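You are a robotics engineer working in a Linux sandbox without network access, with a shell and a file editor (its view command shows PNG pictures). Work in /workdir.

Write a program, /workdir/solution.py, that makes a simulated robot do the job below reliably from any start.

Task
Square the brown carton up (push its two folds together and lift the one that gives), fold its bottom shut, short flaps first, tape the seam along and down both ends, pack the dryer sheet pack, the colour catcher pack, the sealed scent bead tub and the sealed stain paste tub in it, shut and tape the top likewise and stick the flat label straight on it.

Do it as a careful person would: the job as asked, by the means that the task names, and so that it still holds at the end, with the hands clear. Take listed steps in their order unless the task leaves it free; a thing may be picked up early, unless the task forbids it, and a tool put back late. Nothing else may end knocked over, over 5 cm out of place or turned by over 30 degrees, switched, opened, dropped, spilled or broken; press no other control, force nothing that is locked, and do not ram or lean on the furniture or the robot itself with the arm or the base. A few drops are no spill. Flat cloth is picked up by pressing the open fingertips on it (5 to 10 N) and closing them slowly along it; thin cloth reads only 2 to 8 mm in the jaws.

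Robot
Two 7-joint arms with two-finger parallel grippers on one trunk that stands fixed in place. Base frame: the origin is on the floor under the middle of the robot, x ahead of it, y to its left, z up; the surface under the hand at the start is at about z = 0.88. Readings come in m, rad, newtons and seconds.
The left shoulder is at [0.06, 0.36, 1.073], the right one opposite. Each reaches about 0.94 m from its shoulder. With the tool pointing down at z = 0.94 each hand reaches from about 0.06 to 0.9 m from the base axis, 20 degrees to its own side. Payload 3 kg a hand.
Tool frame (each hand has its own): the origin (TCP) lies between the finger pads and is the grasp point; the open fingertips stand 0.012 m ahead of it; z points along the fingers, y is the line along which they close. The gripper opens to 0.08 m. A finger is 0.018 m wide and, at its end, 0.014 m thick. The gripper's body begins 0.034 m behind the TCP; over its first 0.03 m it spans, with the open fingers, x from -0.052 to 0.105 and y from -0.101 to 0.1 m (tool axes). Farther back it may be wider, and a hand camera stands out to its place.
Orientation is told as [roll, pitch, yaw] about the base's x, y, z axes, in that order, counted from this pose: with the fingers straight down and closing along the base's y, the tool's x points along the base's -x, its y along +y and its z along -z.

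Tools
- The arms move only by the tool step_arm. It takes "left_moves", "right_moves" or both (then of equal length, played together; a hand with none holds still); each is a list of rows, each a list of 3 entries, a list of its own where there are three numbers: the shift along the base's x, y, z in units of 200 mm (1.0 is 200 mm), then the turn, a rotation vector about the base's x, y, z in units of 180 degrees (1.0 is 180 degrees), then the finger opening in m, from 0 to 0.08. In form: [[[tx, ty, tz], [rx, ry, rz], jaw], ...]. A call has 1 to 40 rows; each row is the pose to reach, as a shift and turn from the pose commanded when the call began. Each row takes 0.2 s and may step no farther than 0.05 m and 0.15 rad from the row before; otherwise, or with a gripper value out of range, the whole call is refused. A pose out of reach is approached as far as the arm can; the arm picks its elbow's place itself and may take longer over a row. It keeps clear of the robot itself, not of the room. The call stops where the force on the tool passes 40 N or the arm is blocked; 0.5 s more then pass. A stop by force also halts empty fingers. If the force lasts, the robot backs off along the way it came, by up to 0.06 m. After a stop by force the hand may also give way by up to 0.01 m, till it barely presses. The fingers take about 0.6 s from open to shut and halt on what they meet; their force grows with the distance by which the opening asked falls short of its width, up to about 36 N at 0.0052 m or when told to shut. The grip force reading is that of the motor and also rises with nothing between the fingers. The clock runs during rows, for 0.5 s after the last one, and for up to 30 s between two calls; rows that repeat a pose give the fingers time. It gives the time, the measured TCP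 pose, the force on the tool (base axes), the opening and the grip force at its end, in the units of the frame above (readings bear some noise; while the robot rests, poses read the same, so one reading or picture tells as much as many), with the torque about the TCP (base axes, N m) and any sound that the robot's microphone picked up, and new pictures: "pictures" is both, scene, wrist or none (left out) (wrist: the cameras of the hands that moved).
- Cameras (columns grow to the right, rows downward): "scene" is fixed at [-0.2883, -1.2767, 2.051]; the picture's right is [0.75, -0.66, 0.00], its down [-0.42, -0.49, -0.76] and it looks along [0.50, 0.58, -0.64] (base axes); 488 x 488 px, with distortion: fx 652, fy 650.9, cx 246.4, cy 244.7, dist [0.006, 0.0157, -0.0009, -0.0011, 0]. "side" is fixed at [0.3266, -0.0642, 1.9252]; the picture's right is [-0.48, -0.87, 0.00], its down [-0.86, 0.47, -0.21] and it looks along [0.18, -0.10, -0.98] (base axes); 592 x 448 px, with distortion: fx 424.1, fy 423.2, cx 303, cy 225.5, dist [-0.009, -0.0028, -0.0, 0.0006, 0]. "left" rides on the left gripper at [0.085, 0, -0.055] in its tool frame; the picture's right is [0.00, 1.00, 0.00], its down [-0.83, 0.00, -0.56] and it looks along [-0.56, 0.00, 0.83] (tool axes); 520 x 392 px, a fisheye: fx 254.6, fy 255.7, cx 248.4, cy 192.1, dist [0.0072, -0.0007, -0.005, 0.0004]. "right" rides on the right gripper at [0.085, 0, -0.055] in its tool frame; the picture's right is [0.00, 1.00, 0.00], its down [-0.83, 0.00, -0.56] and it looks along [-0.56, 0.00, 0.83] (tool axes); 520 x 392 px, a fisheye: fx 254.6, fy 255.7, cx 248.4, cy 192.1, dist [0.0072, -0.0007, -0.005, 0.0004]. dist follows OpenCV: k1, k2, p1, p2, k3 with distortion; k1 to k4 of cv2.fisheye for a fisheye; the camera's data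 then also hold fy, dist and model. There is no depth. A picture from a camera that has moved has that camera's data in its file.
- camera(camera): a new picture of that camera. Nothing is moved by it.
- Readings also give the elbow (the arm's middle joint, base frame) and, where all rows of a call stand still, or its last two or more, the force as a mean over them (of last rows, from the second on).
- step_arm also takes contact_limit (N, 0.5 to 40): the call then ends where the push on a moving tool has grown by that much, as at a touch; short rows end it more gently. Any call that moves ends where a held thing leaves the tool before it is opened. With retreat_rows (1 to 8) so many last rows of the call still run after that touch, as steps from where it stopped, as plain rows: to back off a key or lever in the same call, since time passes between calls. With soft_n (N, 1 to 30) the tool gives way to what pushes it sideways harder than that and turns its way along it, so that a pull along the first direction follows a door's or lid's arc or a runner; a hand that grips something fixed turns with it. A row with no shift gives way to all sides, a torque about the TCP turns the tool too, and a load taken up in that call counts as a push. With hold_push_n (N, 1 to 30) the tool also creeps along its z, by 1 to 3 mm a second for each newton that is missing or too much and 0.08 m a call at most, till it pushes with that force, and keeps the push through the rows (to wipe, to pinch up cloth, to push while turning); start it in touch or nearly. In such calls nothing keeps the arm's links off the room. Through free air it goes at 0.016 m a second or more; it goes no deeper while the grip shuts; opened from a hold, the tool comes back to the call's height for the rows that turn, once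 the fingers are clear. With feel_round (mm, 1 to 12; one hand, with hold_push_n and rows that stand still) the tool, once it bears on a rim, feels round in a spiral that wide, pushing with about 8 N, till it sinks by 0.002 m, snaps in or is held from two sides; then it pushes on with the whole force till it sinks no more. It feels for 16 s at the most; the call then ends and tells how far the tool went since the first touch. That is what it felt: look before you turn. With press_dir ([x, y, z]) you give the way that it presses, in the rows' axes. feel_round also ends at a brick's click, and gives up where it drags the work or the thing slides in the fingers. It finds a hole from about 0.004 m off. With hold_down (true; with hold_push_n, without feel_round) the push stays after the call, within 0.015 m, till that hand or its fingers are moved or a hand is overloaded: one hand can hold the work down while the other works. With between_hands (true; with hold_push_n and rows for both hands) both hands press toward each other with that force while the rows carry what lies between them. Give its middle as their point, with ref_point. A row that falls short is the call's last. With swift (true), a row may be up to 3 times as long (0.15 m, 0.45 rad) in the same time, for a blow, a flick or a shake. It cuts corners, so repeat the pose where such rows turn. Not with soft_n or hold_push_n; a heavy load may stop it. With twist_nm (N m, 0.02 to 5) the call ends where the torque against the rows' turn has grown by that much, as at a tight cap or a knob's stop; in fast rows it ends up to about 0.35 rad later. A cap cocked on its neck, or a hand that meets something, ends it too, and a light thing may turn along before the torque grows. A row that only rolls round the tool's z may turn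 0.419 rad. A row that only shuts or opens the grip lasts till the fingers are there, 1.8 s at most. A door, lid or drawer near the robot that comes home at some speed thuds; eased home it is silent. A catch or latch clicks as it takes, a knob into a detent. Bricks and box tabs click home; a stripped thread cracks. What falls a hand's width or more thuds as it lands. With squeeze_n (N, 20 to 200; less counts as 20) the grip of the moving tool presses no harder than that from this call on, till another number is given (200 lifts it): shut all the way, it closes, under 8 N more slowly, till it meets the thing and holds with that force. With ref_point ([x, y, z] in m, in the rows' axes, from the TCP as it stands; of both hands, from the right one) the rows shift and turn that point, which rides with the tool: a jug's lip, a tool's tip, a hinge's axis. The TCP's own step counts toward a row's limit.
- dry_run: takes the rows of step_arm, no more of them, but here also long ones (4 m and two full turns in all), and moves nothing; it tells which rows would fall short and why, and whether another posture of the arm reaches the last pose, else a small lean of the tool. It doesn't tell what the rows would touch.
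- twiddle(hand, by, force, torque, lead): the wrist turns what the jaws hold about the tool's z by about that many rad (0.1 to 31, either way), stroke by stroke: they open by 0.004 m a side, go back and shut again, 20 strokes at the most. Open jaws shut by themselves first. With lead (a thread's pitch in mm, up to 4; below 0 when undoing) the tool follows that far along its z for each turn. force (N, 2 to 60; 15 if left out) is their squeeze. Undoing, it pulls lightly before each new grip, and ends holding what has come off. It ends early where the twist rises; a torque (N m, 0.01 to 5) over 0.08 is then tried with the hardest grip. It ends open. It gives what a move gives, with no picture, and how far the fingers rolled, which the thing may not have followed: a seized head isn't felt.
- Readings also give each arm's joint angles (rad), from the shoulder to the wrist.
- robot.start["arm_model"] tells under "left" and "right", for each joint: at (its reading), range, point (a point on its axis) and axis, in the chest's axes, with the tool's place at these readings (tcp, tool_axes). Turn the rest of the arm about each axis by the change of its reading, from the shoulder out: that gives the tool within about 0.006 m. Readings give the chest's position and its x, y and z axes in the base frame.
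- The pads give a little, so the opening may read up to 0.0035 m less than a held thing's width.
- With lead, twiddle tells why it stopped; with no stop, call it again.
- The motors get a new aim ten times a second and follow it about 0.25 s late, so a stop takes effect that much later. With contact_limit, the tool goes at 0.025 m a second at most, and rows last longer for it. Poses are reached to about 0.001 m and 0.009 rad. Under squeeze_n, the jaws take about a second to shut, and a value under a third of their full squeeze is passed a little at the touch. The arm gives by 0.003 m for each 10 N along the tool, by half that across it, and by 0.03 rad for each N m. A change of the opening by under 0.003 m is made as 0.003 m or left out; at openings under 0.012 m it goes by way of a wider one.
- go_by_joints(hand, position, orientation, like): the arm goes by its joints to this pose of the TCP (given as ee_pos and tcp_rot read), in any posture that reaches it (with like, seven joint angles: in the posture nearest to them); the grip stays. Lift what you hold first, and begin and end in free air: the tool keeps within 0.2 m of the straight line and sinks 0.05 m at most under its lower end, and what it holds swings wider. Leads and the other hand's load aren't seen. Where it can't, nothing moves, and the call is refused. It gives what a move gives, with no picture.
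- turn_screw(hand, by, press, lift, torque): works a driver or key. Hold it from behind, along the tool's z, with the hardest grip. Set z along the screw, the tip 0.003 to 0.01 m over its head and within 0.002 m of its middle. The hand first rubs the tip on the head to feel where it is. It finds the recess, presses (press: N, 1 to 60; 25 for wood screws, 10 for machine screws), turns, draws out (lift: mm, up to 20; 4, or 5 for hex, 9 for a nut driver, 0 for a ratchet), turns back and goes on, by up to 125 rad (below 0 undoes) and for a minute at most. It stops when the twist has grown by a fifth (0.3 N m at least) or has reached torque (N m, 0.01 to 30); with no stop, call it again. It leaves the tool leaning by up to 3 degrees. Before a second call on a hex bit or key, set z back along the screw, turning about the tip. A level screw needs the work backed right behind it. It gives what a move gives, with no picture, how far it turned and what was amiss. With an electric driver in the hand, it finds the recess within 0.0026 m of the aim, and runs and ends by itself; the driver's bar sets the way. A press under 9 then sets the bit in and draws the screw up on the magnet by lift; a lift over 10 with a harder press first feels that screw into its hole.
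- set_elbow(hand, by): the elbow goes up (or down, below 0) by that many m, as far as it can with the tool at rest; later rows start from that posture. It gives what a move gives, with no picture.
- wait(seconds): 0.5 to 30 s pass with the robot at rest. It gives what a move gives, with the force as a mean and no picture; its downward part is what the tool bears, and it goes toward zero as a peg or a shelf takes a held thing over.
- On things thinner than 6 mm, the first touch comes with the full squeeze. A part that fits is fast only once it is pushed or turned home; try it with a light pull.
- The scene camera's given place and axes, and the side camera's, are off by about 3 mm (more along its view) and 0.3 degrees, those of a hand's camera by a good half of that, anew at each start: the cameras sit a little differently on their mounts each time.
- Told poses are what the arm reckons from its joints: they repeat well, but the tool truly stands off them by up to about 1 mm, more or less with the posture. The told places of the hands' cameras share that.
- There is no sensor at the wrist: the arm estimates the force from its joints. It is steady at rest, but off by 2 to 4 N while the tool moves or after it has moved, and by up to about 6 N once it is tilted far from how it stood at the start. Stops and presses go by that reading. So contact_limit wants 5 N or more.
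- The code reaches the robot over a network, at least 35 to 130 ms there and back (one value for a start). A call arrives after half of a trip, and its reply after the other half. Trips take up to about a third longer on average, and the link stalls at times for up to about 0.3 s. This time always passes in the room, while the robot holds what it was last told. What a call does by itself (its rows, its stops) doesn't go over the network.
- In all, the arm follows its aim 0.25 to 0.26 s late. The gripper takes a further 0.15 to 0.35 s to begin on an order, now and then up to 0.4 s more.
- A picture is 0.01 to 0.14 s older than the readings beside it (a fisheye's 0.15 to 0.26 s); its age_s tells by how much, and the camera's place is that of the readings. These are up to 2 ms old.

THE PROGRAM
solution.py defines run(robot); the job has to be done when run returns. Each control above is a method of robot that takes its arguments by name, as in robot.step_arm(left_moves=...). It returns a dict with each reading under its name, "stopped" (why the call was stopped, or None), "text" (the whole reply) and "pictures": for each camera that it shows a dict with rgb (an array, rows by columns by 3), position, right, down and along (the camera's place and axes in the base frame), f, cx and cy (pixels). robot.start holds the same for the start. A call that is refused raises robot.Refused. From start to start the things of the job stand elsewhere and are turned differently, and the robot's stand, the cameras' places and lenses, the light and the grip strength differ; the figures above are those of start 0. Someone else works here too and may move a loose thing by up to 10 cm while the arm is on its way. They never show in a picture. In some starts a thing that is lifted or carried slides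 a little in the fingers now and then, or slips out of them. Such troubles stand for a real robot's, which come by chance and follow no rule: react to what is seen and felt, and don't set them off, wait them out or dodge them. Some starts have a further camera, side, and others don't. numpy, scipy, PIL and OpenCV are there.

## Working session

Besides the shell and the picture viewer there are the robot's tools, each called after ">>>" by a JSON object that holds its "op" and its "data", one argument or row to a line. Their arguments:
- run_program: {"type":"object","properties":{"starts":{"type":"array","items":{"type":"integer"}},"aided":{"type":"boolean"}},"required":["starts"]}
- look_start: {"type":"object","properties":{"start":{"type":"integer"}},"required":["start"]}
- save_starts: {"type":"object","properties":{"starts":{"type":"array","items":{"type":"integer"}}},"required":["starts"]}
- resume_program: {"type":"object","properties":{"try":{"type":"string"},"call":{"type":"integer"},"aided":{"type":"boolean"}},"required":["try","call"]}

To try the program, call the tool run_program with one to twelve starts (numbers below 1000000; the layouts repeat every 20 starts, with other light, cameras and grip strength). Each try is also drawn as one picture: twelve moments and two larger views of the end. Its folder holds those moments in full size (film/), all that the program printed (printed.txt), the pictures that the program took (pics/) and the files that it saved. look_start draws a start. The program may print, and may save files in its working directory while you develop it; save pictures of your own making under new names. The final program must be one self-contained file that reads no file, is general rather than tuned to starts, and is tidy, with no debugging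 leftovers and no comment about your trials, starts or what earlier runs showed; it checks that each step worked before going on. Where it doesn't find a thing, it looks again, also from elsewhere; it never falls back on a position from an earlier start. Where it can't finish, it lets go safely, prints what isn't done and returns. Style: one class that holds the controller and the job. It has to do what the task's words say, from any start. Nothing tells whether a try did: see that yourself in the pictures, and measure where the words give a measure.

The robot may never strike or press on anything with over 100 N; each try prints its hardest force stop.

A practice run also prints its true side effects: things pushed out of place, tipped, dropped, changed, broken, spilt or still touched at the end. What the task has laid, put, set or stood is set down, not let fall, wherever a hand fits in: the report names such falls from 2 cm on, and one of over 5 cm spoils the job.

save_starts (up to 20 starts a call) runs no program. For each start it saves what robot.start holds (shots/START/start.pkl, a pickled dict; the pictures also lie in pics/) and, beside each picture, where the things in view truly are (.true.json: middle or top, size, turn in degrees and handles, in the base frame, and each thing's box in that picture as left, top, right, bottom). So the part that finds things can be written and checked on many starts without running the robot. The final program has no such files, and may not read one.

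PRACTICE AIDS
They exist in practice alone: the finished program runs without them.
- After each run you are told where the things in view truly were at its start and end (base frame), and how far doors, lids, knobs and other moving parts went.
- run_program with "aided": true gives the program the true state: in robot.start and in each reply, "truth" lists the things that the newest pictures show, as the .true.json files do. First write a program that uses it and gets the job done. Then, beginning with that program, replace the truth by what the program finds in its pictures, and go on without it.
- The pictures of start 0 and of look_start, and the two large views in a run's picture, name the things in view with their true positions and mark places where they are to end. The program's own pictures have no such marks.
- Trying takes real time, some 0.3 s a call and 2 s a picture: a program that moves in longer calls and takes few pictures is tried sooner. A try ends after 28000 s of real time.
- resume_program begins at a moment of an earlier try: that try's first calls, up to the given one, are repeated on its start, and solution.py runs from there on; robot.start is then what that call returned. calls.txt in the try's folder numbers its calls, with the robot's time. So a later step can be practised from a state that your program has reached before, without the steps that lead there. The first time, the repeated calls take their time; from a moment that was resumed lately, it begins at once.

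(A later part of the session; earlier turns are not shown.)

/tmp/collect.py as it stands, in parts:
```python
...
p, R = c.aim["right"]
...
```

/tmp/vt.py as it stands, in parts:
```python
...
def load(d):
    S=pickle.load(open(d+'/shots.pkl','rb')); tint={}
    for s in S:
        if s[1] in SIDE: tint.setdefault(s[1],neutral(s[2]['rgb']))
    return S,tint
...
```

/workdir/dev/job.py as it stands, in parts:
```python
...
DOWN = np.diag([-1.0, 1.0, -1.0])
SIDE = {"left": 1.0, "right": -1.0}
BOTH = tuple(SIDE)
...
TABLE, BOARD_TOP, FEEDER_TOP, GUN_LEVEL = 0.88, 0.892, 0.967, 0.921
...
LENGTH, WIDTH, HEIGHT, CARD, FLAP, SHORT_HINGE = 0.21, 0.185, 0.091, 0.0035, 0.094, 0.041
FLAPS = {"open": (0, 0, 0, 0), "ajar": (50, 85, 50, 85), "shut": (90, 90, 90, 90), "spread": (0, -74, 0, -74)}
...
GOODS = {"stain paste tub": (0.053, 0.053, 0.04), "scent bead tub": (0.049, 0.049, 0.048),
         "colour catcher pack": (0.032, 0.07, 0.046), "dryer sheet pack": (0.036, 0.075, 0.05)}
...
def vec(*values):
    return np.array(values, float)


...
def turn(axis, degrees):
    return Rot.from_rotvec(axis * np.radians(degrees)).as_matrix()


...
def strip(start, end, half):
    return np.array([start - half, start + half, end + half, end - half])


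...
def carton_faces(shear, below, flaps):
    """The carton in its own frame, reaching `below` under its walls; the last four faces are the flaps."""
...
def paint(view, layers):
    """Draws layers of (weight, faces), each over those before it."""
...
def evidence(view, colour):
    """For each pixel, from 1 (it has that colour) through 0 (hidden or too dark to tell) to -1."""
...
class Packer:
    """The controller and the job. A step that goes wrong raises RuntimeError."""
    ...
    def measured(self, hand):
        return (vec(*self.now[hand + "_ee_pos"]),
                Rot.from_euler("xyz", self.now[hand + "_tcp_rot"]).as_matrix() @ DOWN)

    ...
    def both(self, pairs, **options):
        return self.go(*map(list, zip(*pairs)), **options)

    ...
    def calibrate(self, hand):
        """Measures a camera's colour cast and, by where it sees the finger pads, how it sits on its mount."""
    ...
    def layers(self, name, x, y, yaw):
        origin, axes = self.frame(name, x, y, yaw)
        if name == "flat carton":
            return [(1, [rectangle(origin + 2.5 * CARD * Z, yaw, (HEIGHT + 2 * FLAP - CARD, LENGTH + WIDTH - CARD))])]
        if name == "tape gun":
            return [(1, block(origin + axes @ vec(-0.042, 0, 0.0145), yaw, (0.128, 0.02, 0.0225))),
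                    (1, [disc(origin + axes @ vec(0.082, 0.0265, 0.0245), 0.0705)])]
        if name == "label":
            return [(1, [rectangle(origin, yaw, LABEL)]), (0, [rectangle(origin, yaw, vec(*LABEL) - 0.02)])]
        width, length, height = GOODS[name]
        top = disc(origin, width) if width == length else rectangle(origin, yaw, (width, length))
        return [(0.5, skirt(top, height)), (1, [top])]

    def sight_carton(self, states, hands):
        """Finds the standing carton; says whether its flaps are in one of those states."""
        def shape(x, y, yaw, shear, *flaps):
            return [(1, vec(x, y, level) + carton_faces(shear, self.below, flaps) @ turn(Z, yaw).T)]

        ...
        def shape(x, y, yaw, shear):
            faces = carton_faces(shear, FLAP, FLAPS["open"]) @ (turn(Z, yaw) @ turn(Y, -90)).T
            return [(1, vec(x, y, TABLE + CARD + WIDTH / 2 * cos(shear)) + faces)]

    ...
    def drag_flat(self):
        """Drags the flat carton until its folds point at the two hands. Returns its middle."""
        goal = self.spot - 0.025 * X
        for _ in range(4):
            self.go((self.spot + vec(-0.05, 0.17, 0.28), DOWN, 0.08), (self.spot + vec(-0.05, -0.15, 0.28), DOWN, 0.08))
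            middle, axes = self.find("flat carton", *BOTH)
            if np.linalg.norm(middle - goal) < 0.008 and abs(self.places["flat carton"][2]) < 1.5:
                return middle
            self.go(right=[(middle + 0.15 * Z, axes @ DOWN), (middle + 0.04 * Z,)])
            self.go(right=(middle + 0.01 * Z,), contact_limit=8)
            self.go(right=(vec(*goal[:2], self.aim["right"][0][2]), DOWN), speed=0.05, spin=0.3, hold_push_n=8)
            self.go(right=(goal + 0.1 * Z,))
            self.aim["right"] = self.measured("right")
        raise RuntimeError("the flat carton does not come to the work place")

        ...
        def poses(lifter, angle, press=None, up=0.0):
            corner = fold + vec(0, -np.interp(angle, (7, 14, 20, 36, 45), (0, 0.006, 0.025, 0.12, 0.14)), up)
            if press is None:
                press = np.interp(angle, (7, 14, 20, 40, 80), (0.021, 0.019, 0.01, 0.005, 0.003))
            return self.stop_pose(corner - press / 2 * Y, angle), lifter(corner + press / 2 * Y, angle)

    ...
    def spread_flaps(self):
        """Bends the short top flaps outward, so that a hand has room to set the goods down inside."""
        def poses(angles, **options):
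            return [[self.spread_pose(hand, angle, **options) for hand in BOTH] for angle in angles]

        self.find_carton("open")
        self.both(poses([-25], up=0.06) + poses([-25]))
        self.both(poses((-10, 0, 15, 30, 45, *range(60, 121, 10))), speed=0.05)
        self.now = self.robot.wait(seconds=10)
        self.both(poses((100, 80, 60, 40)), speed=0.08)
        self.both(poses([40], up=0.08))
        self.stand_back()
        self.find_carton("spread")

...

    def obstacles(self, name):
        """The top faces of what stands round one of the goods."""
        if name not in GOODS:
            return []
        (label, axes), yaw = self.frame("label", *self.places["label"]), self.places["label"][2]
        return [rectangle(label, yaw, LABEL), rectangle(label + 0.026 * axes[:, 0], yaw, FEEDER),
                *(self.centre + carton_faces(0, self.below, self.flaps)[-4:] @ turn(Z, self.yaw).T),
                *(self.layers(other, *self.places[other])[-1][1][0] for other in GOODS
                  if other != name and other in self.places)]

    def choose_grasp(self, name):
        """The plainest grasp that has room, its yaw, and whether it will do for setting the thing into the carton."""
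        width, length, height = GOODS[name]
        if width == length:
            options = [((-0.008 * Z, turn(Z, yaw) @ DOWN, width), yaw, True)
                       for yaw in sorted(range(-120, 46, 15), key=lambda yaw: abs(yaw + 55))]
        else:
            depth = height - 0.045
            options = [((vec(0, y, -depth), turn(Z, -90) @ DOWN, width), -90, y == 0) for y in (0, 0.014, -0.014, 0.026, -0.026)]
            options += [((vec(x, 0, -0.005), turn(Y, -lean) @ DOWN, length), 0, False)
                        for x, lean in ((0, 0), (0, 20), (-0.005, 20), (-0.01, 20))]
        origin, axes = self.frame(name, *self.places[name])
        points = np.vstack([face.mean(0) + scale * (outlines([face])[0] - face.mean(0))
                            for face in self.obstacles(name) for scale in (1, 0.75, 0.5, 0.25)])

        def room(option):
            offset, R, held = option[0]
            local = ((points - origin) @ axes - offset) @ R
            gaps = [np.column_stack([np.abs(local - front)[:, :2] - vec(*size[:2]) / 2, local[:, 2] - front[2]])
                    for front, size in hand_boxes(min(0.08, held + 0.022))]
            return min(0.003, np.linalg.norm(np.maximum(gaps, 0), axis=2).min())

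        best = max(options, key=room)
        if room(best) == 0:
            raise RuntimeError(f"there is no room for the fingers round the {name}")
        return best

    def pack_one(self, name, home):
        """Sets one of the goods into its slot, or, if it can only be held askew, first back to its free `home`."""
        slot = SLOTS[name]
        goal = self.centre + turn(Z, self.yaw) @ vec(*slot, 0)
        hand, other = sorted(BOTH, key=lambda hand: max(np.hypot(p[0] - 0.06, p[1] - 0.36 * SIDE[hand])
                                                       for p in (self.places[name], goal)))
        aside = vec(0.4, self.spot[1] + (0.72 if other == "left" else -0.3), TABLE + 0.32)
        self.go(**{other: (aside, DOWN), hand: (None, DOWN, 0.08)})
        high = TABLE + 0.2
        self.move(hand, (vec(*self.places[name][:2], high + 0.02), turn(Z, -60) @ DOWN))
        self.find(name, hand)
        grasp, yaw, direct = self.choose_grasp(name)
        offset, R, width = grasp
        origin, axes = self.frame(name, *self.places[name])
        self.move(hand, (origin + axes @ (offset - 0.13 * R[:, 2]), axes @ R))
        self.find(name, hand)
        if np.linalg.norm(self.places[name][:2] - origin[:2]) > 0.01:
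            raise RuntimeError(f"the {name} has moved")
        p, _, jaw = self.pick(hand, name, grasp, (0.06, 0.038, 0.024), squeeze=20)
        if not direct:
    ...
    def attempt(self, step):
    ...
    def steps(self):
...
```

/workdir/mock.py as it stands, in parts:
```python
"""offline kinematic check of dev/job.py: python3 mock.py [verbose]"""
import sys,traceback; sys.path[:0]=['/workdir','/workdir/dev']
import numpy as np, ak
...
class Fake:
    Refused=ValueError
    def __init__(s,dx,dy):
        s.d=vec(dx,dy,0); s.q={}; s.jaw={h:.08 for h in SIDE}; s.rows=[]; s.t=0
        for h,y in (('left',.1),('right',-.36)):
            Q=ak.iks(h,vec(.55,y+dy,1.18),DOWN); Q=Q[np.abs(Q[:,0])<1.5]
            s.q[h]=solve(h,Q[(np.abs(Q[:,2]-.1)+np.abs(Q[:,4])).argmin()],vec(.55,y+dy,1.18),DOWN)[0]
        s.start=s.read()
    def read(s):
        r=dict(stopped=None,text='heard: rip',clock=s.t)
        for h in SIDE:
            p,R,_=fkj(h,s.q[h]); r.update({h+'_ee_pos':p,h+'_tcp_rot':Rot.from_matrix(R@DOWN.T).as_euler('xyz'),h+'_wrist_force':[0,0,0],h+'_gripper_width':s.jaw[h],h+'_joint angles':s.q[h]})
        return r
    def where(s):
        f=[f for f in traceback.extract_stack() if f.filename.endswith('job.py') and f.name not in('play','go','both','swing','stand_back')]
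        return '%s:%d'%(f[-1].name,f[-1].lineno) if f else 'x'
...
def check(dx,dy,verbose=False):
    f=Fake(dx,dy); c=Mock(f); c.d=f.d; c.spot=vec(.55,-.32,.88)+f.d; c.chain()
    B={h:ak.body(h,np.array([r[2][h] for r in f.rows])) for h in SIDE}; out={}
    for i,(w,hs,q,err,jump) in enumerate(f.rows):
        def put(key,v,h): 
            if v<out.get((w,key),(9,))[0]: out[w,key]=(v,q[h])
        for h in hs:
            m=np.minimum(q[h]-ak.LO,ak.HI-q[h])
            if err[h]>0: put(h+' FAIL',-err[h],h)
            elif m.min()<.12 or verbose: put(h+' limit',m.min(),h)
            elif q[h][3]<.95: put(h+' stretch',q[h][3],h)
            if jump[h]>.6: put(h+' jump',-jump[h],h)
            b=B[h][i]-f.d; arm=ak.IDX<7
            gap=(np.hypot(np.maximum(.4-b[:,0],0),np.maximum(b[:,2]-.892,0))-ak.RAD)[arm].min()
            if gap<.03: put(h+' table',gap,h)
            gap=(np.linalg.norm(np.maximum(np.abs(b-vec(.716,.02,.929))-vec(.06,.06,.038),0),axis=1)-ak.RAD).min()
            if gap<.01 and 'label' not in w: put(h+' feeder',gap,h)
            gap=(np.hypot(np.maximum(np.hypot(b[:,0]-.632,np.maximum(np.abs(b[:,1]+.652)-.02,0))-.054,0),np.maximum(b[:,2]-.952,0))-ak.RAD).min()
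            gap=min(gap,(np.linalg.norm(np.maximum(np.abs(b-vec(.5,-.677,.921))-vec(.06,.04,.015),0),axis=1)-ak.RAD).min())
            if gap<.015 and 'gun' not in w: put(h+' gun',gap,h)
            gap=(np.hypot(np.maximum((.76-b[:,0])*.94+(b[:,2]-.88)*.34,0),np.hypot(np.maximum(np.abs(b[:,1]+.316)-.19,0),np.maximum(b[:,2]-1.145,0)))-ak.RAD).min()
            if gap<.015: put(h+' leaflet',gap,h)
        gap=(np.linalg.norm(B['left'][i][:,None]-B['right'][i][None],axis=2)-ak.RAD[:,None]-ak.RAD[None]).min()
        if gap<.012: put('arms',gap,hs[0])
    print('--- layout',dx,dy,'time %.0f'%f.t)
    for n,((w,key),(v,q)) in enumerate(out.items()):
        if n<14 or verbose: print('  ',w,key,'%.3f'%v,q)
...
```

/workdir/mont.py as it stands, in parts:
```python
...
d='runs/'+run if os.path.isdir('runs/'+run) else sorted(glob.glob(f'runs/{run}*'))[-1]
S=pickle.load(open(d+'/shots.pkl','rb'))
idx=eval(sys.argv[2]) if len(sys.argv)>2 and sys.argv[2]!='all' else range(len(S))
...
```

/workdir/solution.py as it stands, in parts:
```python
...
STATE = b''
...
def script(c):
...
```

```bash
cd /workdir && cat > dev/harness.py <<'EOF'


import pickle, copy, traceback, time
LOG, FITS, SHOTS, STATES, TRUTH = [], [], [], {}, {}
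np.set_printoptions(precision=4, suppress=True, linewidth=200)
TRACE = open("trace.txt", "w")
COUNT = [0]


def trace(*a):
    print("[%d]" % COUNT[0], *a, file=TRACE, flush=True)


def where():
    f = [f for f in traceback.extract_stack() if hasattr(Packer, f.name) and f.name not in ("play", "go", "both", "move", "swing", "run", "attempt", "look", "seek")]
    return "/".join("%s:%d" % (x.name, x.lineno) for x in f[-2:])


def keep(o):
    STATES[COUNT[0]] = copy.deepcopy({a: v for a, v in o.__dict__.items() if a not in ("robot", "now")})


plain_fit = fit


def fit(views, colour, shape, guesses, steps):
    t = time.process_time()
    best, match = plain_fit(views, colour, shape, guesses, steps)
    FITS.append((COUNT[0], list(range(len(SHOTS) - len(views), len(SHOTS))), [{k: v[k] for k in ("position", "cast", "clear") if k in v} for v in views], colour, shape(*best), best, match))
    trace("FIT#%d" % (len(FITS) - 1), where(), colour, best, "match %.2f" % match, "%.1fs" % (time.process_time() - t))
    return best, match


class Spy:
    def __init__(self, robot, owner):
        self._r, self._o = robot, owner
        self.start, self.Refused = robot.start, robot.Refused

    def __getattr__(self, name):
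        def call(**k):
            o = self._o
            keep(o)
            r = getattr(self._r, name)(**k)
            COUNT[0] += 1
            LOG.append((name, k, {a: v for a, v in r.items() if a not in ("pictures", "truth")}))
            extra = [l for l in r["text"].split("\n") if not l.startswith(("left_", "right_", "chest", "clock", "truth", "left joints", "right joints", "stops so far", "hardest press"))]
            if name == "camera":
                T = {t["name"]: t for t in r.get("truth", [])}
                TRUTH.update(T)
                SHOTS.append(("%d %s" % (COUNT[0], where().split("/")[0]), k["camera"], r["pictures"][k["camera"]], T, {h: o.measured(h) for h in SIDE}))
            else:
                trace(where(), "t=%.0f" % r["clock"], *["%s F%s w%.1f" % (h[0], np.round(r[h + "_wrist_force"]).astype(int).tolist(), 1000 * r[h + "_gripper_width"]) for h in SIDE if h + "_moves" in k or k.get("hand") == h or name == "wait"], " | ".join(extra)[:330])
            return r
        return call


class Dev(Packer):
    tries = 3

    def __init__(self, robot):
        TRUTH.update({t["name"]: t for t in robot.start.get("truth", [])})
        Packer.__init__(self, Spy(robot, self))
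        if STATE:
            self.__dict__.update(pickle.loads(STATE))

    def snap(self, cam="scene"):
        return self.robot.camera(camera=cam)

    def sight(self, name, views, reach=0.12):
        ok = Packer.sight(self, name, views, reach)
        t = [t for k, t in TRUTH.items() if k.endswith({"flat carton": "brown carton", "label": "flat label"}.get(name, name))]
        if t and ok:
            t = t[0]
            c, yaw = vec(*t["centre"]), t["yaw"]
            if name == "flat carton":
                c, yaw = c + 0.0925 * turn(Z, yaw) @ X, yaw + 90
            if name == "tape gun":
                c = c - turn(Z, yaw) @ vec(0.0455, 0.0175, 0)
            if "pack" in name:
                yaw += 90
            trace("   ERR", name, np.round(1000 * (self.places[name] - c)[:2], 1), "%.1f" % ((self.places[name][2] - yaw + 90) % 180 - 90), "tilt", t["tilt"], "z", t["centre"][2])
        return ok

    def joints(self):
        return " ".join("%s=%.0f" % ("".join(w[0] if w != "bottom" else "B" for w in k.split()[2:]), t["now"]) for k, t in sorted(TRUTH.items()) if "now" in t and "carton " in k)

    def sight_carton(self, states, hands):
        TRUTH.clear()
        ok = Packer.sight_carton(self, states, hands)
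        b = TRUTH.get("brown carton")
        if b:
            c = vec(*b["centre"]) + turn(Z, b["yaw"]) @ Y * (WIDTH + CARD) / 2 * np.sign(b["centre"][2] - 0.97)
            trace("   ERR carton", ok, np.round(1000 * (self.centre - c), 1), "%.1f" % ((self.yaw - b["yaw"]) % 180 - 90), "tilt", b["tilt"], self.joints())
        return ok

    def sight_lying(self):
        TRUTH.clear()
        ok = Packer.sight_lying(self)
        b = TRUTH.get("brown carton")
        if b:
            trace("   ERR lying", ok, np.round(1000 * (self.centre - b["centre"])[:2], 1), "yaw", b["yaw"], self.joints())
        return ok

    def let_go(self):
        trace("LET GO", traceback.format_exc(limit=0).strip())
        self.snap()
        if self.tries == 1:
            raise SystemExit
        Packer.let_go(self)

    def part(self, first, last=99):
        if not self.cast:
            for hand in BOTH:
                self.calibrate(hand)
        for k, (text, step) in list(enumerate(self.steps()))[first:last + 1]:
            trace("STEP", k, text)
            keep(self)
            if not self.attempt(step):
                print("Not done:", k, text)
                return
        print("Done.")


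def run(robot):
    c = Dev(robot)
    try:
        script(c)
    except SystemExit:
        pass
    finally:
        keep(c)
        for name, what in (("shots", SHOTS), ("log", LOG), ("states", STATES), ("fits", FITS)):
            pickle.dump(what, open(name + ".pkl", "wb"))
EOF
cat > fv.py <<'EOF'
"""fv.py RUN "[fit idx]" [cols] [scale] : picture + evidence with the fitted outline"""
import sys,pickle,glob,os; sys.path[:0]=['/workdir/dev']
from job import *
run_=sys.argv[1]; d='runs/'+run_ if os.path.isdir('runs/'+run_) else sorted(glob.glob(f'runs/{run_}*'))[-1]
S=pickle.load(open(d+'/shots.pkl','rb')); F=pickle.load(open(d+'/fits.pkl','rb'))
cols=int(sys.argv[3]) if len(sys.argv)>3 else 4; scale=float(sys.argv[4]) if len(sys.argv)>4 else .75
ims=[]
for i in eval(sys.argv[2]):
    n,idx,extra,col,layers,best,match=F[i]
    for k,x in zip(idx,extra):
        v=dict(S[k][2],**x); im=np.ascontiguousarray(v['rgb'][:,:,::-1]); e=evidence(v,col)
        em=cv2.cvtColor((127+127*e).astype(np.uint8),cv2.COLOR_GRAY2BGR)
        c=paint(v,layers); edge=(c!=cv2.erode(c,np.ones((3,3))))
        im[edge]=(255,255,0); em[edge]=(0,0,255)
        cv2.putText(im,f'#{i} {S[k][0]} {S[k][1]} {match:.2f}',(3,16),0,0.55,(0,255,255),1)
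        ims+=[im,em] if len(sys.argv)<=5 else [im]
while len(ims)%cols: ims.append(0*ims[0])
cv2.imwrite('v/m.png',cv2.resize(np.vstack([np.hstack(ims[i:i+cols]) for i in range(0,len(ims),cols)]),None,fx=scale,fy=scale,interpolation=cv2.INTER_AREA))
EOF
cat > dev/mockfind.py <<'EOF'
import job
job.evidence=lambda v,c: np.ones((9,9),np.float32)
job.project=lambda v,p: 4+0*p[...,:2]
class Mock(Packer):
    flats=0; moved={}
    def look(s,hands,screens=()): return [{}]
    def sight(s,name,views,reach=0):
        T=vec(.55,-.32,0)+s.d
        if name=='flat carton':
            s.flats+=1; p=T+(vec(.03,-.03,10) if s.flats<3 else -.025*X)
        elif name=='tape gun': p=T+vec(0,-.36,0)
        elif name=='label': p=T+vec(.14,.34,0)
        elif name in s.seen: p=s.places[name]
        else: p=T+vec(*dict(dryer=(.02,.395),colour=(.02,.285),scent=(-.06,.395),stain=(-.06,.285))[name.split()[0]],0); s.seen.add(name)
        s.places[name]=p; return True
    def pick(s,hand,name,grasp,stages,squeeze):
        s.robot.held=grasp[2]; r=Packer.pick(s,hand,name,grasp,stages,squeeze); s.robot.held=0; return r
    def sight_lying(s): s.centre=s.spot+vec(-.025,.02,WIDTH/2+CARD); return True
    def sight_carton(s,states,hands):
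        s.flaps=FLAPS[states[0]]; s.centre=vec(*s.centre[:2],TABLE+s.below+HEIGHT/2); return True
    def check_label(s): pass
    def chain(s):
        s.seen=set()
        for text,step in s.steps(): step()
EOF
sed -i "s/c.d=f.d; c.spot=vec(.55,-.32,.88)+f.d; c.chain()/c.d=f.d; c.chain()/; s/h+'_gripper_width':s.jaw\[h\]/h+'_gripper_width':max(s.jaw[h],s.held)/; s/    Refused=ValueError/    Refused=ValueError; held=0/; s/('play','go','both','swing','stand_back')/('play','go','both','move','swing','stand_back')/" mock.py
sed -i "s/if gap<.015 and 'gun' not in w/if gap<.015 and not w.startswith(('take_gun','pick','put_back','tape_end'))/" mock.py
time python3 mock.py
```

```text
--- layout 0 0 time 899
   drag_flat:450 arms -0.023 [-0.02 -0.04  0.04  2.22  0.    0.95 -0.16]
   drag_flat:453 arms 0.005 [ 0.04 -0.11  0.05  2.46  0.01  0.8   0.08]
   drag_flat:446 arms 0.006 [ 1.05  0.39 -0.24  1.32  0.09  1.44  0.81]
   square_up:519 right gun 0.014 [-0.47  0.39 -0.2   1.97  0.85  1.71  0.57]
   fold_flaps:643 arms 0.011 [-1.27 -0.97  1.65  1.8   2.16  1.35  1.45]
   roll_over:553 right gun 0.011 [ 0.06  0.59 -0.71  1.96  1.35  2.18 -1.03]
   pack_one:810 right limit 0.001 [ 1.31  0.49 -0.75  1.55  0.34  1.24  2.08]
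   pack_one:810 right jump -0.789 [ 1.07  0.2  -0.54  1.86  0.11  1.12  2.06]
   pick:407 right limit 0.011 [ 1.31  0.5  -0.74  1.59  0.36  1.19  2.07]
   pick:413 right limit 0.068 [ 1.28  0.62 -0.68  1.69  0.45  0.99  2.01]
   pick:416 right limit 0.068 [ 1.28  0.62 -0.68  1.69  0.45  0.99  2.01]
   pack_one:830 right limit 0.045 [ 1.3   0.57 -0.71  1.67  0.41  1.06  2.03]
   pack_one:831 right limit 0.002 [ 1.33  0.48 -0.78  1.53  0.35  1.27  2.07]
Trying again: the fingers do not get round the colour catcher pack.
Trying again: the fingers do not get round the dryer sheet pack.
Trying again: the fingers do not get round the colour catcher pack.
Trying again: the fingers do not get round the dryer sheet pack.
Trying again: the fingers do not get round the colour catcher pack.
Trying again: the fingers do not get round the dryer sheet pack.
Trying again: the fingers do not get round the colour catcher pack.
Trying again: the fingers do not get round the dryer sheet pack.
Trying again: the fingers do not get round the colour catcher pack.
Trying again: the fingers do not get round the dryer sheet pack.
Trying again: the fingers do not get round the colour catcher pack.
Trying again: the fingers do not get round the dryer sheet pack.Traceback (most recent call last):
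  File "/workdir/mock.py", line 91, in <module>
    for d in ((0,0),(-.1,.05),(-.1,.15),(.067,.154),(0,.2)): check(*d)
                                                             ~~~~~^^^^
  File "/workdir/mock.py", line 62, in check
    f=Fake(dx,dy); c=Mock(f); c.d=f.d; c.chain()
                                       ~~~~~~~^^
  File "<string>", line 24, in chain
  File "/workdir/dev/job.py", line 865, in pack
    raise RuntimeError(f"the {name} is not in the carton")
RuntimeError: the colour catcher pack is not in the carton

real	0m6.954s
user	0m6.843s
sys	0m0.136s
```

```bash
cd /workdir && grep -n "def pack" -A62 dev/job_064.py | head -90; grep -n "ITEMS" -A4 dev/job_064.py | head -8; grep -n "LO\b\|HI\b" ak.py | head -3; cut -c1-200 runs/064_start0/printed.txt | head -40; tail -40 runs/064_start0/solution.py
```

```text
425:    def pack_item(self, name, slot):
426-        middle, yaw = self.find_item(name)
427-        width, length, height = ITEMS[name]
428-        goal = self.centre + turn(Z, self.yaw) @ vec(*slot, 0)
429-        hand = min(SIDE, key=lambda h: max(np.linalg.norm((p - vec(0.06, 0.36 * SIDE[h], 0))[:2]) for p in (middle, goal)))
430-        other = "left" if hand == "right" else "right"
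431-        s = SIDE[hand]
432-        self.go(**{other: (vec(0.4, self.spot[1] + (0.72 if other == "left" else -0.3), 1.2), DOWN), hand: (None, DOWN)})
433-        flat = length > width
434-        grip = max(height - 0.006, 0.045 * flat)
435-        high = self.table + 0.2
436-        self.go(**{hand: (vec(*middle[:2], high + 0.04), turn(Z, yaw - 90 * s if flat else -60 * s) @ DOWN, 0.08)})
437-        for up in (0.06, 0.03):
438-            middle, yaw = self.find_item(name, hand)
439-            R = turn(Z, yaw - 90 * s if flat else -60 * s) @ DOWN
440-            p = middle + (grip - height / 2) * Z
441-            self.go(**{hand: (p + up * Z, R)})
442-        level = turn(Z, self.yaw + (0 if flat else 180)) @ DOWN
443-        R2 = turn(Z, self.yaw) @ turn(X, 8 * np.sign(slot[1])) @ turn(Y, 0 if flat else 5) @ turn(Z, 0 if flat else 180) @ DOWN
444-        self.go(**{hand: (p, None, width + 0.022)}, speed=0.05, hold=1)
445-        self.go(**{hand: (None, None, 0.0)}, hold=2, squeeze_n=20)
446-        self.note("%s gripped %.4f" % (hand, self.now[hand + "_gripper_width"]), ())
447-        goal[2] = self.table + max(2 * CARD + grip + 0.004, 0.05)
448-        inward = turn(Z, self.yaw) @ vec(-0.01 * np.sign(slot[0]), 0, 0)
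449-        self.go(**{hand: [(vec(*p[:2], high),), (vec(*goal[:2], high) + inward, level)]})
450-        self.note("carried", (hand,))
451-        self.go(**{hand: [(goal + inward + 0.08 * Z, R2), (goal + 0.055 * Z,), (goal + 0.03 * Z,)]})
452-        self.go(**{hand: (goal,)}, speed=0.04, hold=1)
453-        self.note("set", ())
454-        self.go(**{hand: (None, None, width + 0.012)}, hold=2)
455-        self.go(**{hand: [(goal + 0.03 * Z,), (vec(*goal[:2], high) + inward, level), (self.spot + vec(-0.03, 0.17, 0.25), R, 0.08)]}, squeeze_n=200)
456-        self.note("packed", (hand,))
457-
458:    def pack(self):
459-        for name, slot in (("paste", (-0.037, -0.036)), ("bead", (-0.037, 0.038)), ("catcher", (0.036, -0.03)), ("dryer", (0.036, 0.03))):
460-            self.pack_item(name, slot)
461-
462-    # ---- label
463-
464-    def stick_label(self):
465-        self.find_carton("shut")
466-        self.slide(self.within_reach() + 0.015 * Y, 80)
467-        self.relax("right")
468-        self.find_carton("shut")
469-        R = turn(Y, 35) @ tool(X, Y)
470-        self.swing("left", self.spot + vec(0.04, 0.34, 0.24), R, [0.4, 0.1, 0.2, 2.3, -1.6, 0.55, 0.4])
471-        self.state()
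472-        p = self.find_label() + vec(-0.053, 0, 0.013)
473-        self.go(left=[(p + vec(-0.05, 0, 0.03), R, 0.04), (p + vec(-0.03, 0, -0.004),)])
474-        self.go(left=(p + vec(0, 0, -0.004),), speed=0.03)
475-        self.go(left=[(p, None, 0.015), (p, None, 0.015), (p, None, 0.0)], hold=3)
476-        self.note("pinched", ("left",))
477-        self.go(left=(p + vec(-0.002, 0, 0.05),), speed=0.03)
478-        self.go(left=(p + 0.15 * Z,), speed=0.08)
479-        R = turn(Z, self.yaw - 90) @ R
480-        presser = turn(Z, self.yaw) @ turn(X, 20) @ tool(-Z, -Y)
481-        self.go(right=[(None, turn(Z, 45) @ DOWN), (self.on_lid(-0.06, -0.11, 0.13), turn(Z, -15) @ presser)])
482-        self.go(left=(self.on_lid(0.047, 0.021, 0.13), R))
483-        self.go(left=(self.on_lid(0.047, 0.021, 0.095),))
484-        self.find_carton("shut", "right")
485-        self.go(left=[(self.on_lid(0.047, along, up),) for along, up in ((0.021, 0.075), (0.035, 0.055), (0.043, 0.04), (0.047, 0.025))], speed=0.04)
486-        self.go(right=[(self.on_lid(0.047, -0.075, 0.06), presser, 0.04), (self.on_lid(0.047, -0.045, 0.03),)])
487-        self.go(right=(self.on_lid(0.047, -0.045, 0.011),), speed=0.03, hold=3)
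488-        self.go(left=(self.on_lid(0.047, 0.047, 0.027), R, 0.012), hold=3)
489-        self.go(left=[(self.on_lid(0.047, 0.057, 0.031),), (self.on_lid(0.047, 0.078, 0.036),)], speed=0.02)
490-        self.go(left=(self.on_lid(0.047, 0.2, 0.15),))
491-        for along in np.linspace(-0.026, 0.05, 5):
492-            self.go(right=[(self.aim["right"][0] + 0.011 * Z,), (self.on_lid(0.047, along, 0.022),), (self.on_lid(0.047, along, 0.011),)], speed=0.04, hold=3)
493-        self.go(right=[(self.aim["right"][0] + 0.05 * Z,), (self.on_lid(0.047, -0.08, 0.16), presser, 0.08)])
494-        self.find_carton("shut", "right")
495-        self.find_label()
496-
497-    def run(self):
498-        for step in (self.drag_flat, self.square_up, self.stand_up, self.fold_flaps, self.tape_seam, self.turn_upright, self.spread_flaps,
499-                     self.pack, self.raise_flaps, self.fold_flaps, self.tape_seam, self.stick_label):
500-            print("==", step.__name__, self.n)
501-            step()
44:ITEMS = {"paste": (0.053, 0.053, 0.04), "bead": (0.049, 0.049, 0.048), "catcher": (0.032, 0.07, 0.046), "dryer": (0.036, 0.075, 0.05)}
45-GUN_GRIP = vec(-0.186, 0.034, 0.0)
46-GUN_HOLD = turn(Y, -14) @ DOWN
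47-
48-
--
427:        width, length, height = ITEMS[name]
428-        goal = self.centre + turn(Z, self.yaw) @ vec(*slot, 0)
3:LO=np.array([-2.862,-1.728,-2.862,0.105,-2.862,-0.576,-3.648]); HI=np.array([2.862,1.728,2.862,3.037,2.862,3.124,2.077])
12:    q7=np.linspace(LO[6],HI[6],n)*s
28:def margin(Q): return np.minimum(np.minimum(Q-LO,HI-Q).min(-1),(Q[...,3]-0.467)*0.6)
[3] flat None None None a=2.0  F [-1. -1. -1.] [0. 0. 3.] err [0 1 0] [0 0 0] gun [290.  66.   7.] 0.08
    gun [0.596, -0.659, 0.921] -4.0 0
    gun [0.596, -0.659, 0.921] -4.0 0
   in hand gun [(array([-44.,  19.,  12.]), -4.0, 0), (array([ 17.,  18., 289.]), -94.0, 0)] 0.0218 35.5
   in hand gun [(array([-43.,  18.,  12.]), -39.0, 51), (array([-178., -220.,  206.]), -94.0, 0)] 0.0218 36.0
    paste [0.49, -0.035, 0.912] -90.0 0
    paste [0.49, -0.035, 0.912] -90.0 0
    paste [0.49, -0.035, 0.912] -90.0 0
    paste [0.49, -0.035, 0.912] -90.0 0
   in hand paste [(array([-1.,  0., 14.]), -90.0, 0)] 0.0519 17.2
   in hand paste [(array([ 0.,  1., 14.]), -90.0, 0)] 0.0519 17.4
    bead [0.49, 0.075, 0.916] -90.0 0
    bead [0.49, 0.075, 0.916] -90.0 0
    bead [0.49, 0.075, 0.916] -90.0 0
    bead [0.49, 0.075, 0.916] -90.0 0
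   in hand bead [(array([-0.,  1., 18.]), -90.0, 0)] 0.048 17.3
   in hand bead [(array([-0.,  1., 17.]), -90.0, 0)] 0.048 17.7
    catcher [0.57, -0.035, 0.915] -90.0 0
    catcher [0.57, -0.035, 0.915] -90.0 0
    catcher [0.57, -0.035, 0.915] -90.0 0
    catcher [0.57, -0.035, 0.915] -90.0 0
   in hand catcher [(array([ 0., -1., 21.]), -90.0, 1)] 0.0308 17.5
   [67] left hand out of reach, approached as far as the arm can: row 6 (row 6: the arm is stretched; short by 0.007 m and 0.0 rad)
   in hand catcher [(array([ 0., -0., 22.]), -90.0, 1)] 0.0308 17.4
    dryer [0.57, 0.075, 0.917] -90.0 0
    dryer [0.57, 0.075, 0.917] -90.0 0
    dryer [0.57, 0.075, 0.917] -90.0 0
    dryer [0.57, 0.075, 0.917] -90.0 0
   in hand dryer [(array([ 1.,  0., 20.]), -90.0, 0)] 0.0347 20.7
   in hand dryer [(array([ 1., -0., 20.]), -90.0, 0)] 0.0347 20.6
                c.spot = vec(*(vec(*c.truth[k]["centre"][:2]) - o), 0.88)
    def inhand(hand, name):
        T = {t["name"]: t for t in c.snap(hand, "carry " + name).get("truth", [])}
        t = [t for k, t in T.items() if name in k]
        p, R = c.measured(hand)
        print("   in hand", name, [(np.round(1000 * R.T @ (vec(*t["centre"]) - p)), t["yaw"], t["tilt"]) for t in t], c.now[hand + "_gripper_width"], c.now[hand + "_grip_force"])
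    c.stand_back()
    c.find_flat()
    c.go(left=(c.spot + vec(0, 0.34, 0.24), turn(Y, 15) @ DOWN))
    c.snap("left", "supplies")
    c.take_gun()
    inhand("right", "gun")
    p, R = c.aim["right"]
    c.go(right=[(p + vec(0, 0.1, 0.05), turn(Z, 55) @ tool(X - Z, Y + Z / 2))], hold=10)
    inhand("right", "gun")
    c.return_gun()
    for name in ITEMS:
        hand, s = "left", 1
        middle, yaw = c.find_item(name, hand)
        width, length, height = ITEMS[name]
        flat = length > width
        grip = max(height - 0.006, 0.045 * flat)
        c.go(left=(vec(*middle[:2], 1.1), turn(Z, -90 if flat else -60) @ DOWN, 0.08))
        for up in (0.06, 0.03):
            middle, yaw = c.find_item(name, hand)
            R = turn(Z, yaw - 90 if flat else -60) @ DOWN
            p = middle + (grip - height / 2) * Z
            c.go(left=(p + up * Z, R))
        c.find_item(name, hand)
        c.go(left=(p, None, width + 0.022), speed=0.05, hold=1)
        c.go(left=(None, None, 0.0), hold=2, squeeze_n=20)
        c.go(left=(p + 0.1 * Z,))
        inhand("left", name)
        c.go(left=[(p + vec(0, -0.2, 0.13),), (p + 0.1 * Z,)])
        inhand("left", name)
        c.go(left=(p + 0.03 * Z,))
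        c.go(left=(p + 0.002 * Z,), speed=0.03)
        c.go(left=(None, None, width + 0.02), hold=2)
        c.go(left=(p + 0.15 * Z, None, 0.08))
```

```bash
cd /workdir && python3 - <<'EOF'
import json,glob,numpy as np
for k in range(20):
    T={}
    for f in glob.glob(f'shots/{k}/pics/*.true.json'):
        d=json.load(open(f)); d=d if isinstance(d,list) else d.get('things',d)
        for t in d: T[t['name']]=t
    l=np.array(T['flat label']['centre']); sp=l-[.14,.34,.087]
    s=f"{k:2d} spot {sp[0]:.3f} {sp[1]:.3f} ly{T['flat label']['yaw']:.0f}"
    for n in ('dryer sheet pack','colour catcher pack','sealed scent bead tub','sealed stain paste tub','red tape gun','brown carton'):
        if n in T: c=np.array(T[n]['centre'])-sp; s+=f" | {c[0]:.3f} {c[1]:.3f} {T[n]['yaw']:.0f}"
    print(s)
EOF
```

```text
 0 spot 0.550 -0.320 ly-90 | 0.020 0.395 -90 | 0.020 0.285 -90 | -0.060 0.395 -90 | -0.060 0.285 -90 | 0.036 0.053 -86
 1 spot 0.450 -0.270 ly-90 | 0.020 0.395 -90 | 0.020 0.285 -90 | -0.060 0.395 -90 | -0.060 0.285 -90 | 0.024 0.051 -95
 2 spot 0.500 -0.320 ly-90 | 0.020 0.395 -90 | 0.020 0.285 -90 | -0.060 0.395 -90 | -0.060 0.285 -90 | 0.049 -0.330 0 | 0.035 0.085 -90
 3 spot 0.563 -0.169 ly-90 | 0.021 0.396 -90 | 0.020 0.286 -90 | -0.059 0.396 -90 | -0.060 0.286 -90 | 0.018 0.039 -94
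 4 spot 0.450 -0.270 ly-90 | 0.020 0.395 -90 | 0.020 0.285 -90 | -0.060 0.395 -90 | -0.060 0.285 -90 | -0.013 0.065 -78
 5 spot 0.550 -0.270 ly-90 | 0.020 0.395 -90 | 0.020 0.285 -90 | -0.060 0.395 -90 | -0.060 0.285 -90 | 0.032 0.051 -97
 6 spot 0.500 -0.170 ly-90 | 0.020 0.395 -90 | 0.020 0.285 -90 | -0.060 0.395 -90 | -0.060 0.285 -90 | 0.021 0.077 -81
 7 spot 0.450 -0.170 ly-90 | 0.020 0.395 -90 | 0.020 0.285 -90 | -0.060 0.395 -90 | -0.060 0.285 -90 | 0.013 0.103 -89
 8 spot 0.600 -0.170 ly-90 | 0.020 0.395 -90 | 0.020 0.285 -90 | -0.060 0.395 -90 | -0.060 0.285 -90 | 0.054 0.079 -88
 9 spot 0.617 -0.167 ly-90 | 0.020 0.396 -90 | 0.019 0.286 -90 | -0.060 0.396 -90 | -0.061 0.286 -90 | -0.009 0.081 -85
10 spot 0.500 -0.270 ly-90 | 0.020 0.395 -90 | 0.020 0.285 -90 | -0.060 0.395 -90 | -0.060 0.285 -90 | 0.025 0.044 -97
11 spot 0.500 -0.320 ly-90 | 0.020 0.395 -90 | 0.020 0.285 -90 | -0.060 0.395 -90 | -0.060 0.285 -90 | 0.053 0.087 -89
12 spot 0.543 -0.167 ly-90 | 0.020 0.394 -90 | 0.021 0.284 -90 | -0.060 0.394 -90 | -0.059 0.284 -90 | 0.045 0.045 -88
13 spot 0.491 -0.217 ly-90 | 0.020 0.395 -90 | 0.020 0.285 -90 | -0.060 0.394 -90 | -0.060 0.284 -90 | 0.013 0.081 -95
14 spot 0.550 -0.120 ly-90 | 0.020 0.395 -90 | 0.020 0.285 -90 | -0.060 0.395 -90 | -0.060 0.285 -90 | 0.032 0.098 -87
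15 spot 0.550 -0.220 ly-90 | 0.020 0.395 -90 | 0.020 0.285 -90 | -0.060 0.395 -90 | -0.060 0.285 -90 | 0.035 0.085 -90
16 spot 0.550 -0.320 ly-90 | 0.020 0.395 -90 | 0.020 0.285 -90 | -0.060 0.395 -90 | -0.060 0.285 -90 | 0.024 0.095 -84
17 spot 0.550 -0.170 ly-90 | 0.020 0.395 -90 | 0.020 0.285 -90 | -0.060 0.395 -90 | -0.060 0.285 -90 | -0.007 0.105 -87
18 spot 0.450 -0.170 ly-90 | 0.020 0.395 -90 | 0.020 0.285 -90 | -0.060 0.395 -90 | -0.060 0.285 -90 | 0.035 0.085 -90
19 spot 0.450 -0.170 ly-90 | 0.020 0.395 -90 | 0.020 0.285 -90 | -0.060 0.395 -90 | -0.060 0.285 -90 | 0.035 0.085 -90
```

```bash
cd /workdir && python3 - <<'EOF'
s=open('dev/job.py').read()
def rep(a,b):
    global s
    assert s.count(a)==1,(a,s.count(a)); s=s.replace(a,b)
rep("vec(-0.05, 0.17, 0.28)","vec(-0.05, 0.23, 0.28)")
rep("def choose_grasp(self, name):","def choose_grasp(self, name, hand):")
rep('''        width, length, height = GOODS[name]
        if width == length:
            options = [((-0.008 * Z, turn(Z, yaw) @ DOWN, width), yaw, True)
                       for yaw in sorted(range(-120, 46, 15), key=lambda yaw: abs(yaw + 55))]
        else:
            depth = height - 0.045
            options = [((vec(0, y, -depth), turn(Z, -90) @ DOWN, width), -90, y == 0) for y in (0, 0.014, -0.014, 0.026, -0.026)]
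''','''        (width, length, height), inward = GOODS[name], -SIDE[hand]
        if width == length:
            options = [((-0.008 * Z, turn(Z, yaw) @ DOWN, width), yaw, True)
                       for yaw in inward * vec(60, 45, 75, 30, 90, 15, 105, 0, 120, -15, -30)]
        else:
            options = [((vec(0, y, 0.045 - height), turn(Z, 90 * inward) @ DOWN, width), 90 * inward, y == 0)
                       for y in (0, 0.014, -0.014, 0.026, -0.026)]
''')
rep("self.choose_grasp(name)","self.choose_grasp(name, hand)")
rep("turn(Z, -60) @ DOWN))","turn(Z, -60 * SIDE[hand]) @ DOWN))")
rep('''    def obstacles(self, name):
        """The top faces of what stands round one of the goods."""''','''    def obstacles(self, name, give=0):
        """The top faces of what stands round one of the goods, with the spread flaps pressed down by `give`."""''')
rep("carton_faces(0, self.below, self.flaps)[-4:]","carton_faces(0, self.below, self.flaps - vec(0, give, 0, give))[-4:]")
rep("for face in self.obstacles(name) for scale","for face in self.obstacles(name, give=14) for scale")
open('dev/job.py','w').write(s)
EOF
time python3 mock.py
```

```text
Trying again: there is no room for the fingers round the stain paste tub.
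Trying again: there is no room for the fingers round the stain paste tub.
Trying again: there is no room for the fingers round the stain paste tub.
Trying again: there is no room for the fingers round the stain paste tub.
Trying again: there is no room for the fingers round the stain paste tub.
Trying again: there is no room for the fingers round the stain paste tub.Traceback (most recent call last):
  File "/workdir/mock.py", line 91, in <module>
    for d in ((0,0),(-.1,.05),(-.1,.15),(.067,.154),(0,.2)): check(*d)
                                                             ~~~~~^^^^
  File "/workdir/mock.py", line 62, in check
    f=Fake(dx,dy); c=Mock(f); c.d=f.d; c.chain()
                                       ~~~~~~~^^
  File "<string>", line 24, in chain
  File "/workdir/dev/job.py", line 865, in pack
    raise RuntimeError(f"the {name} is not in the carton")
RuntimeError: the stain paste tub is not in the carton

real	0m4.117s
user	0m4.204s
sys	0m0.109s
```

```bash
cd /workdir && python3 - <<'EOF'
import pickle,glob,numpy as np
for d in sorted(glob.glob('runs/064*')+glob.glob('runs/062*')):
    S=pickle.load(open(d+'/shots.pkl','rb')); T={}
    for s in S:
        for k,v in s[3].items(): T.setdefault(k,v)
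    sp=np.array(T['flat label']['centre'])-[.14,.34,.087]
    g=T['red tape gun']; print(d,np.round(sp[:2],3),np.round(g['centre']-sp,3),g['yaw'])
print(list(T))
EOF
python3 - <<'EOF'
s=open('/workdir/dev/job.py').read()
def rep(a,b):
    global s
    assert s.count(a)==1,(a,s.count(a)); s=s.replace(a,b)
rep('''        self.both(poses([-25], up=0.06) + poses([-25]))
''','''        self.both(poses([-25], up=0.06) + poses([-25]))
        self.centre[1] = self.spot[1] - 0.025       # the empty carton follows the hands, away from the goods
''')
open('/workdir/dev/job.py','w').write(s)
EOF
sed -i 's/np.abs(b\[:,1\]+.652)-.02/np.abs(b[:,1]+.652)-.032/; s/np.hypot(b\[:,0\]-.632,/np.hypot(np.maximum(np.abs(b[:,0]-.64)-.02,0),/' mock.py; python3 mock.py
```

```text
runs/062_start9 [ 0.617 -0.167] [ 0.049 -0.321  0.041] 1.0
runs/064_start0 [ 0.55 -0.32] [ 0.046 -0.339  0.041] -4.0
runs/064_start1 [ 0.45 -0.27] [ 0.069 -0.334  0.041] -3.0
runs/064_start10 [ 0.5  -0.27] [ 0.051 -0.356  0.041] 0.0
runs/064_start12 [ 0.543 -0.167] [ 0.046 -0.366  0.041] -6.0
runs/064_start13 [ 0.491 -0.217] [ 0.067 -0.356  0.041] -14.0
runs/064_start2 [ 0.5  -0.32] [ 0.049 -0.33   0.041] 0.0
runs/064_start3 [ 0.563 -0.169] [ 0.038 -0.369  0.041] 10.0
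runs/064_start4 [ 0.45 -0.27] [ 0.062 -0.331  0.041] 8.0
runs/064_start5 [ 0.55 -0.27] [ 0.055 -0.341  0.041] -6.0
runs/064_start6 [ 0.5  -0.17] [ 0.037 -0.311  0.041] 1.0
runs/064_start7 [ 0.45 -0.17] [ 0.041 -0.377  0.041] 5.0
runs/064_start8 [ 0.6  -0.17] [ 0.035 -0.342  0.041] 0.0
['dryer sheet pack', 'brown carton inside', 'colour catcher pack', 'sealed scent bead tub', 'sealed stain paste tub', 'flat label', 'red tape gun', 'tape gun work board', 'supplies work board', 'label feeder', 'brown carton back bottom flap', 'brown carton right bottom flap', 'brown carton back wall', 'brown carton right wall', 'brown carton left bottom flap', 'brown carton left wall', 'brown carton', 'wash card', 'brown carton front bottom flap', 'brown carton left top flap', 'brown carton front top flap']
--- layout 0 0 time 895
   square_up:504 right gun 0.006 [-0.3   0.14 -0.06  2.42 -0.05  0.57  1.26]
   square_up:505 right gun 0.014 [-0.32  0.02 -0.09  2.34 -0.04  0.77  1.19]
   square_up:506 right gun 0.012 [-0.29  0.11 -0.06  2.42 -0.05  0.61  1.26]
   square_up:508 right gun 0.012 [-0.25  0.13 -0.11  2.36  0.39  0.8  -0.65]
   square_up:519 right gun 0.013 [-0.46  0.37 -0.2   2.    0.86  1.69  0.57]
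   fold_flaps:643 arms 0.011 [-1.27 -0.97  1.65  1.8   2.16  1.35  1.45]
   roll_over:553 right gun 0.007 [ 0.06  0.59 -0.71  1.96  1.35  2.18 -1.03]
   roll_over:554 right gun 0.009 [ 0.19  0.61 -0.86  2.03  1.21  2.02  0.41]
   raise_flaps:675 right gun 0.008 [-0.15  0.28 -0.49  2.02  0.65  1.39  0.63]
   raise_flaps:676 right gun 0.010 [-0.14  0.27 -0.49  2.03  0.65  1.38  0.63]
--- layout -0.1 0.05 time 893
   square_up:504 right gun 0.005 [-0.47 -0.14  0.16  2.78 -0.02  0.49  1.28]
   square_up:505 right gun 0.014 [-0.49 -0.3   0.1   2.7  -0.    0.73  1.18]
   square_up:506 right gun 0.012 [-0.46 -0.18  0.15  2.77 -0.01  0.53  1.27]
   square_up:508 right gun 0.011 [-0.02 -0.17 -0.31  2.73  0.33  0.7  -0.59]
   square_up:519 right gun 0.013 [-0.33  0.1  -0.34  2.39  0.81  1.6   0.48]
   fold_flaps:643 arms 0.011 [-0.94 -1.02  1.43  2.15  2.19  1.44  1.42]
   roll_over:553 right gun 0.006 [ 1.35 -0.67 -1.87  2.4   0.76  1.4  -0.79]
   roll_over:554 right gun -0.004 [ 1.48 -0.43 -2.04  2.42  0.73  1.38  0.65]
   spread_flaps:663 right gun 0.007 [-0.21 -0.05 -0.27  2.49  0.63  1.13  0.69]
   spread_flaps:665 right gun 0.013 [-0.22 -0.07 -0.28  2.48  0.61  1.16  0.71]
   raise_flaps:675 right gun 0.007 [-0.21 -0.01 -0.4   2.36  0.56  1.26  0.66]
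   raise_flaps:676 right gun 0.007 [-0.21 -0.02 -0.39  2.38  0.56  1.25  0.67]
   fold_flaps:638 right gun 0.006 [-0.21  0.12 -0.46  2.34  0.74  1.86  1.05]
--- layout -0.1 0.15 time 895
   square_up:504 right gun 0.005 [-0.36 -0.2   0.33  2.83  0.06  0.5   1.48]
   square_up:505 right gun 0.014 [-0.36 -0.4   0.24  2.77  0.08  0.75  1.37]
   square_up:506 right gun 0.012 [-0.35 -0.24  0.32  2.83  0.08  0.54  1.47]
   square_up:508 right gun 0.011 [ 0.18 -0.23 -0.23  2.81  0.4   0.61 -0.39]
   square_up:519 right gun 0.013 [-0.15 -0.05 -0.31  2.58  0.95  1.44  0.55]
   fold_flaps:643 arms 0.011 [-0.97 -0.92  1.53  2.37  2.2   1.47  1.15]
   tape_end:738 right limit 0.086 [ 0.2  -0.7   0.13  2.37  1.23  0.49  1.99]
   roll_over:553 right gun 0.006 [ 1.39 -0.76 -1.71  2.55  0.87  1.12 -0.81]
   roll_over:554 right gun -0.004 [ 1.49 -0.39 -1.82  2.57  0.94  1.22  0.61]
   spread_flaps:663 right gun 0.007 [-0.16 -0.16 -0.08  2.62  0.77  1.01  0.8 ]
   spread_flaps:665 right gun 0.013 [-0.17 -0.18 -0.09  2.62  0.74  1.04  0.82]
   raise_flaps:675 right gun 0.007 [-0.17 -0.15 -0.23  2.54  0.64  1.12  0.78]
   raise_flaps:676 right gun 0.007 [-0.16 -0.16 -0.22  2.55  0.65  1.12  0.79]
   fold_flaps:638 right gun 0.006 [-0.14 -0.03 -0.32  2.54  0.88  1.7   1.14]
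--- layout 0.067 0.154 time 898
   square_up:504 right gun 0.005 [ 0.15  0.23 -0.18  2.29  0.01  0.63  1.54]
   square_up:505 right gun 0.014 [ 0.13  0.09 -0.22  2.24 -0.02  0.8   1.5 ]
   square_up:506 right gun 0.012 [ 0.16  0.2  -0.18  2.28  0.    0.66  1.54]
   square_up:508 right gun 0.012 [ 0.08  0.21 -0.11  2.26  0.46  0.74 -0.38]
   square_up:519 right gun 0.013 [-0.12  0.33 -0.21  2.07  1.1   1.5   0.68]
   fold_flaps:643 arms 0.011 [-1.39 -0.73  1.63  1.98  1.92  1.48  1.23]
   roll_over:553 right gun 0.009 [ 0.16  0.49 -0.46  2.02  1.53  1.87 -0.92]
   pack_one:806 right stretch 0.904 [ 0.45  0.77  0.46  0.9  -0.31  1.52 -0.24]
   pack_one:811 right stretch 0.931 [ 0.44  0.77  0.47  0.93 -0.32  1.5  -0.34]
   pick:413 left feeder 0.010 [-2.03 -0.48  2.19  2.03  0.51  0.89 -1.69]
   pick:416 left feeder 0.010 [-2.03 -0.48  2.19  2.03  0.51  0.89 -1.69]
   pack_one:832 left stretch 0.886 [-1.93 -0.95  2.15  0.89  0.75  1.59  0.51]
   pack_one:834 left stretch 0.799 [-1.97 -1.12  2.17  0.8   0.71  1.58  0.54]
   pack_one:835 left stretch 0.865 [-1.94 -1.13  2.18  0.86  0.72  1.52  0.53]
--- layout 0 0.2 time 898
   square_up:504 right gun 0.005 [-0.05  0.07  0.11  2.51 -0.08  0.57  1.7 ]
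   square_up:505 right gun 0.014 [-0.07 -0.09  0.07  2.47 -0.04  0.76  1.6 ]
   square_up:506 right gun 0.012 [-0.05  0.04  0.11  2.51 -0.07  0.6   1.69]
   square_up:508 right gun 0.011 [ 0.13  0.04 -0.06  2.49  0.48  0.64 -0.32]
   square_up:519 right gun 0.013 [-0.09  0.14 -0.17  2.34  1.12  1.39  0.64]
   fold_flaps:643 arms 0.011 [-1.16 -0.76  1.39  2.22  1.91  1.58  1.18]
   roll_over:553 right gun 0.007 [ 0.63  0.43 -0.86  2.25  1.63  1.92 -0.99]
   roll_over:554 right gun 0.009 [ 0.7   0.4  -0.92  2.33  1.46  1.72  0.51]
   raise_flaps:675 right gun 0.008 [-0.03  0.02 -0.2   2.36  0.75  1.08  0.87]
   raise_flaps:676 right gun 0.010 [-0.03  0.01 -0.19  2.36  0.76  1.08  0.88]
```

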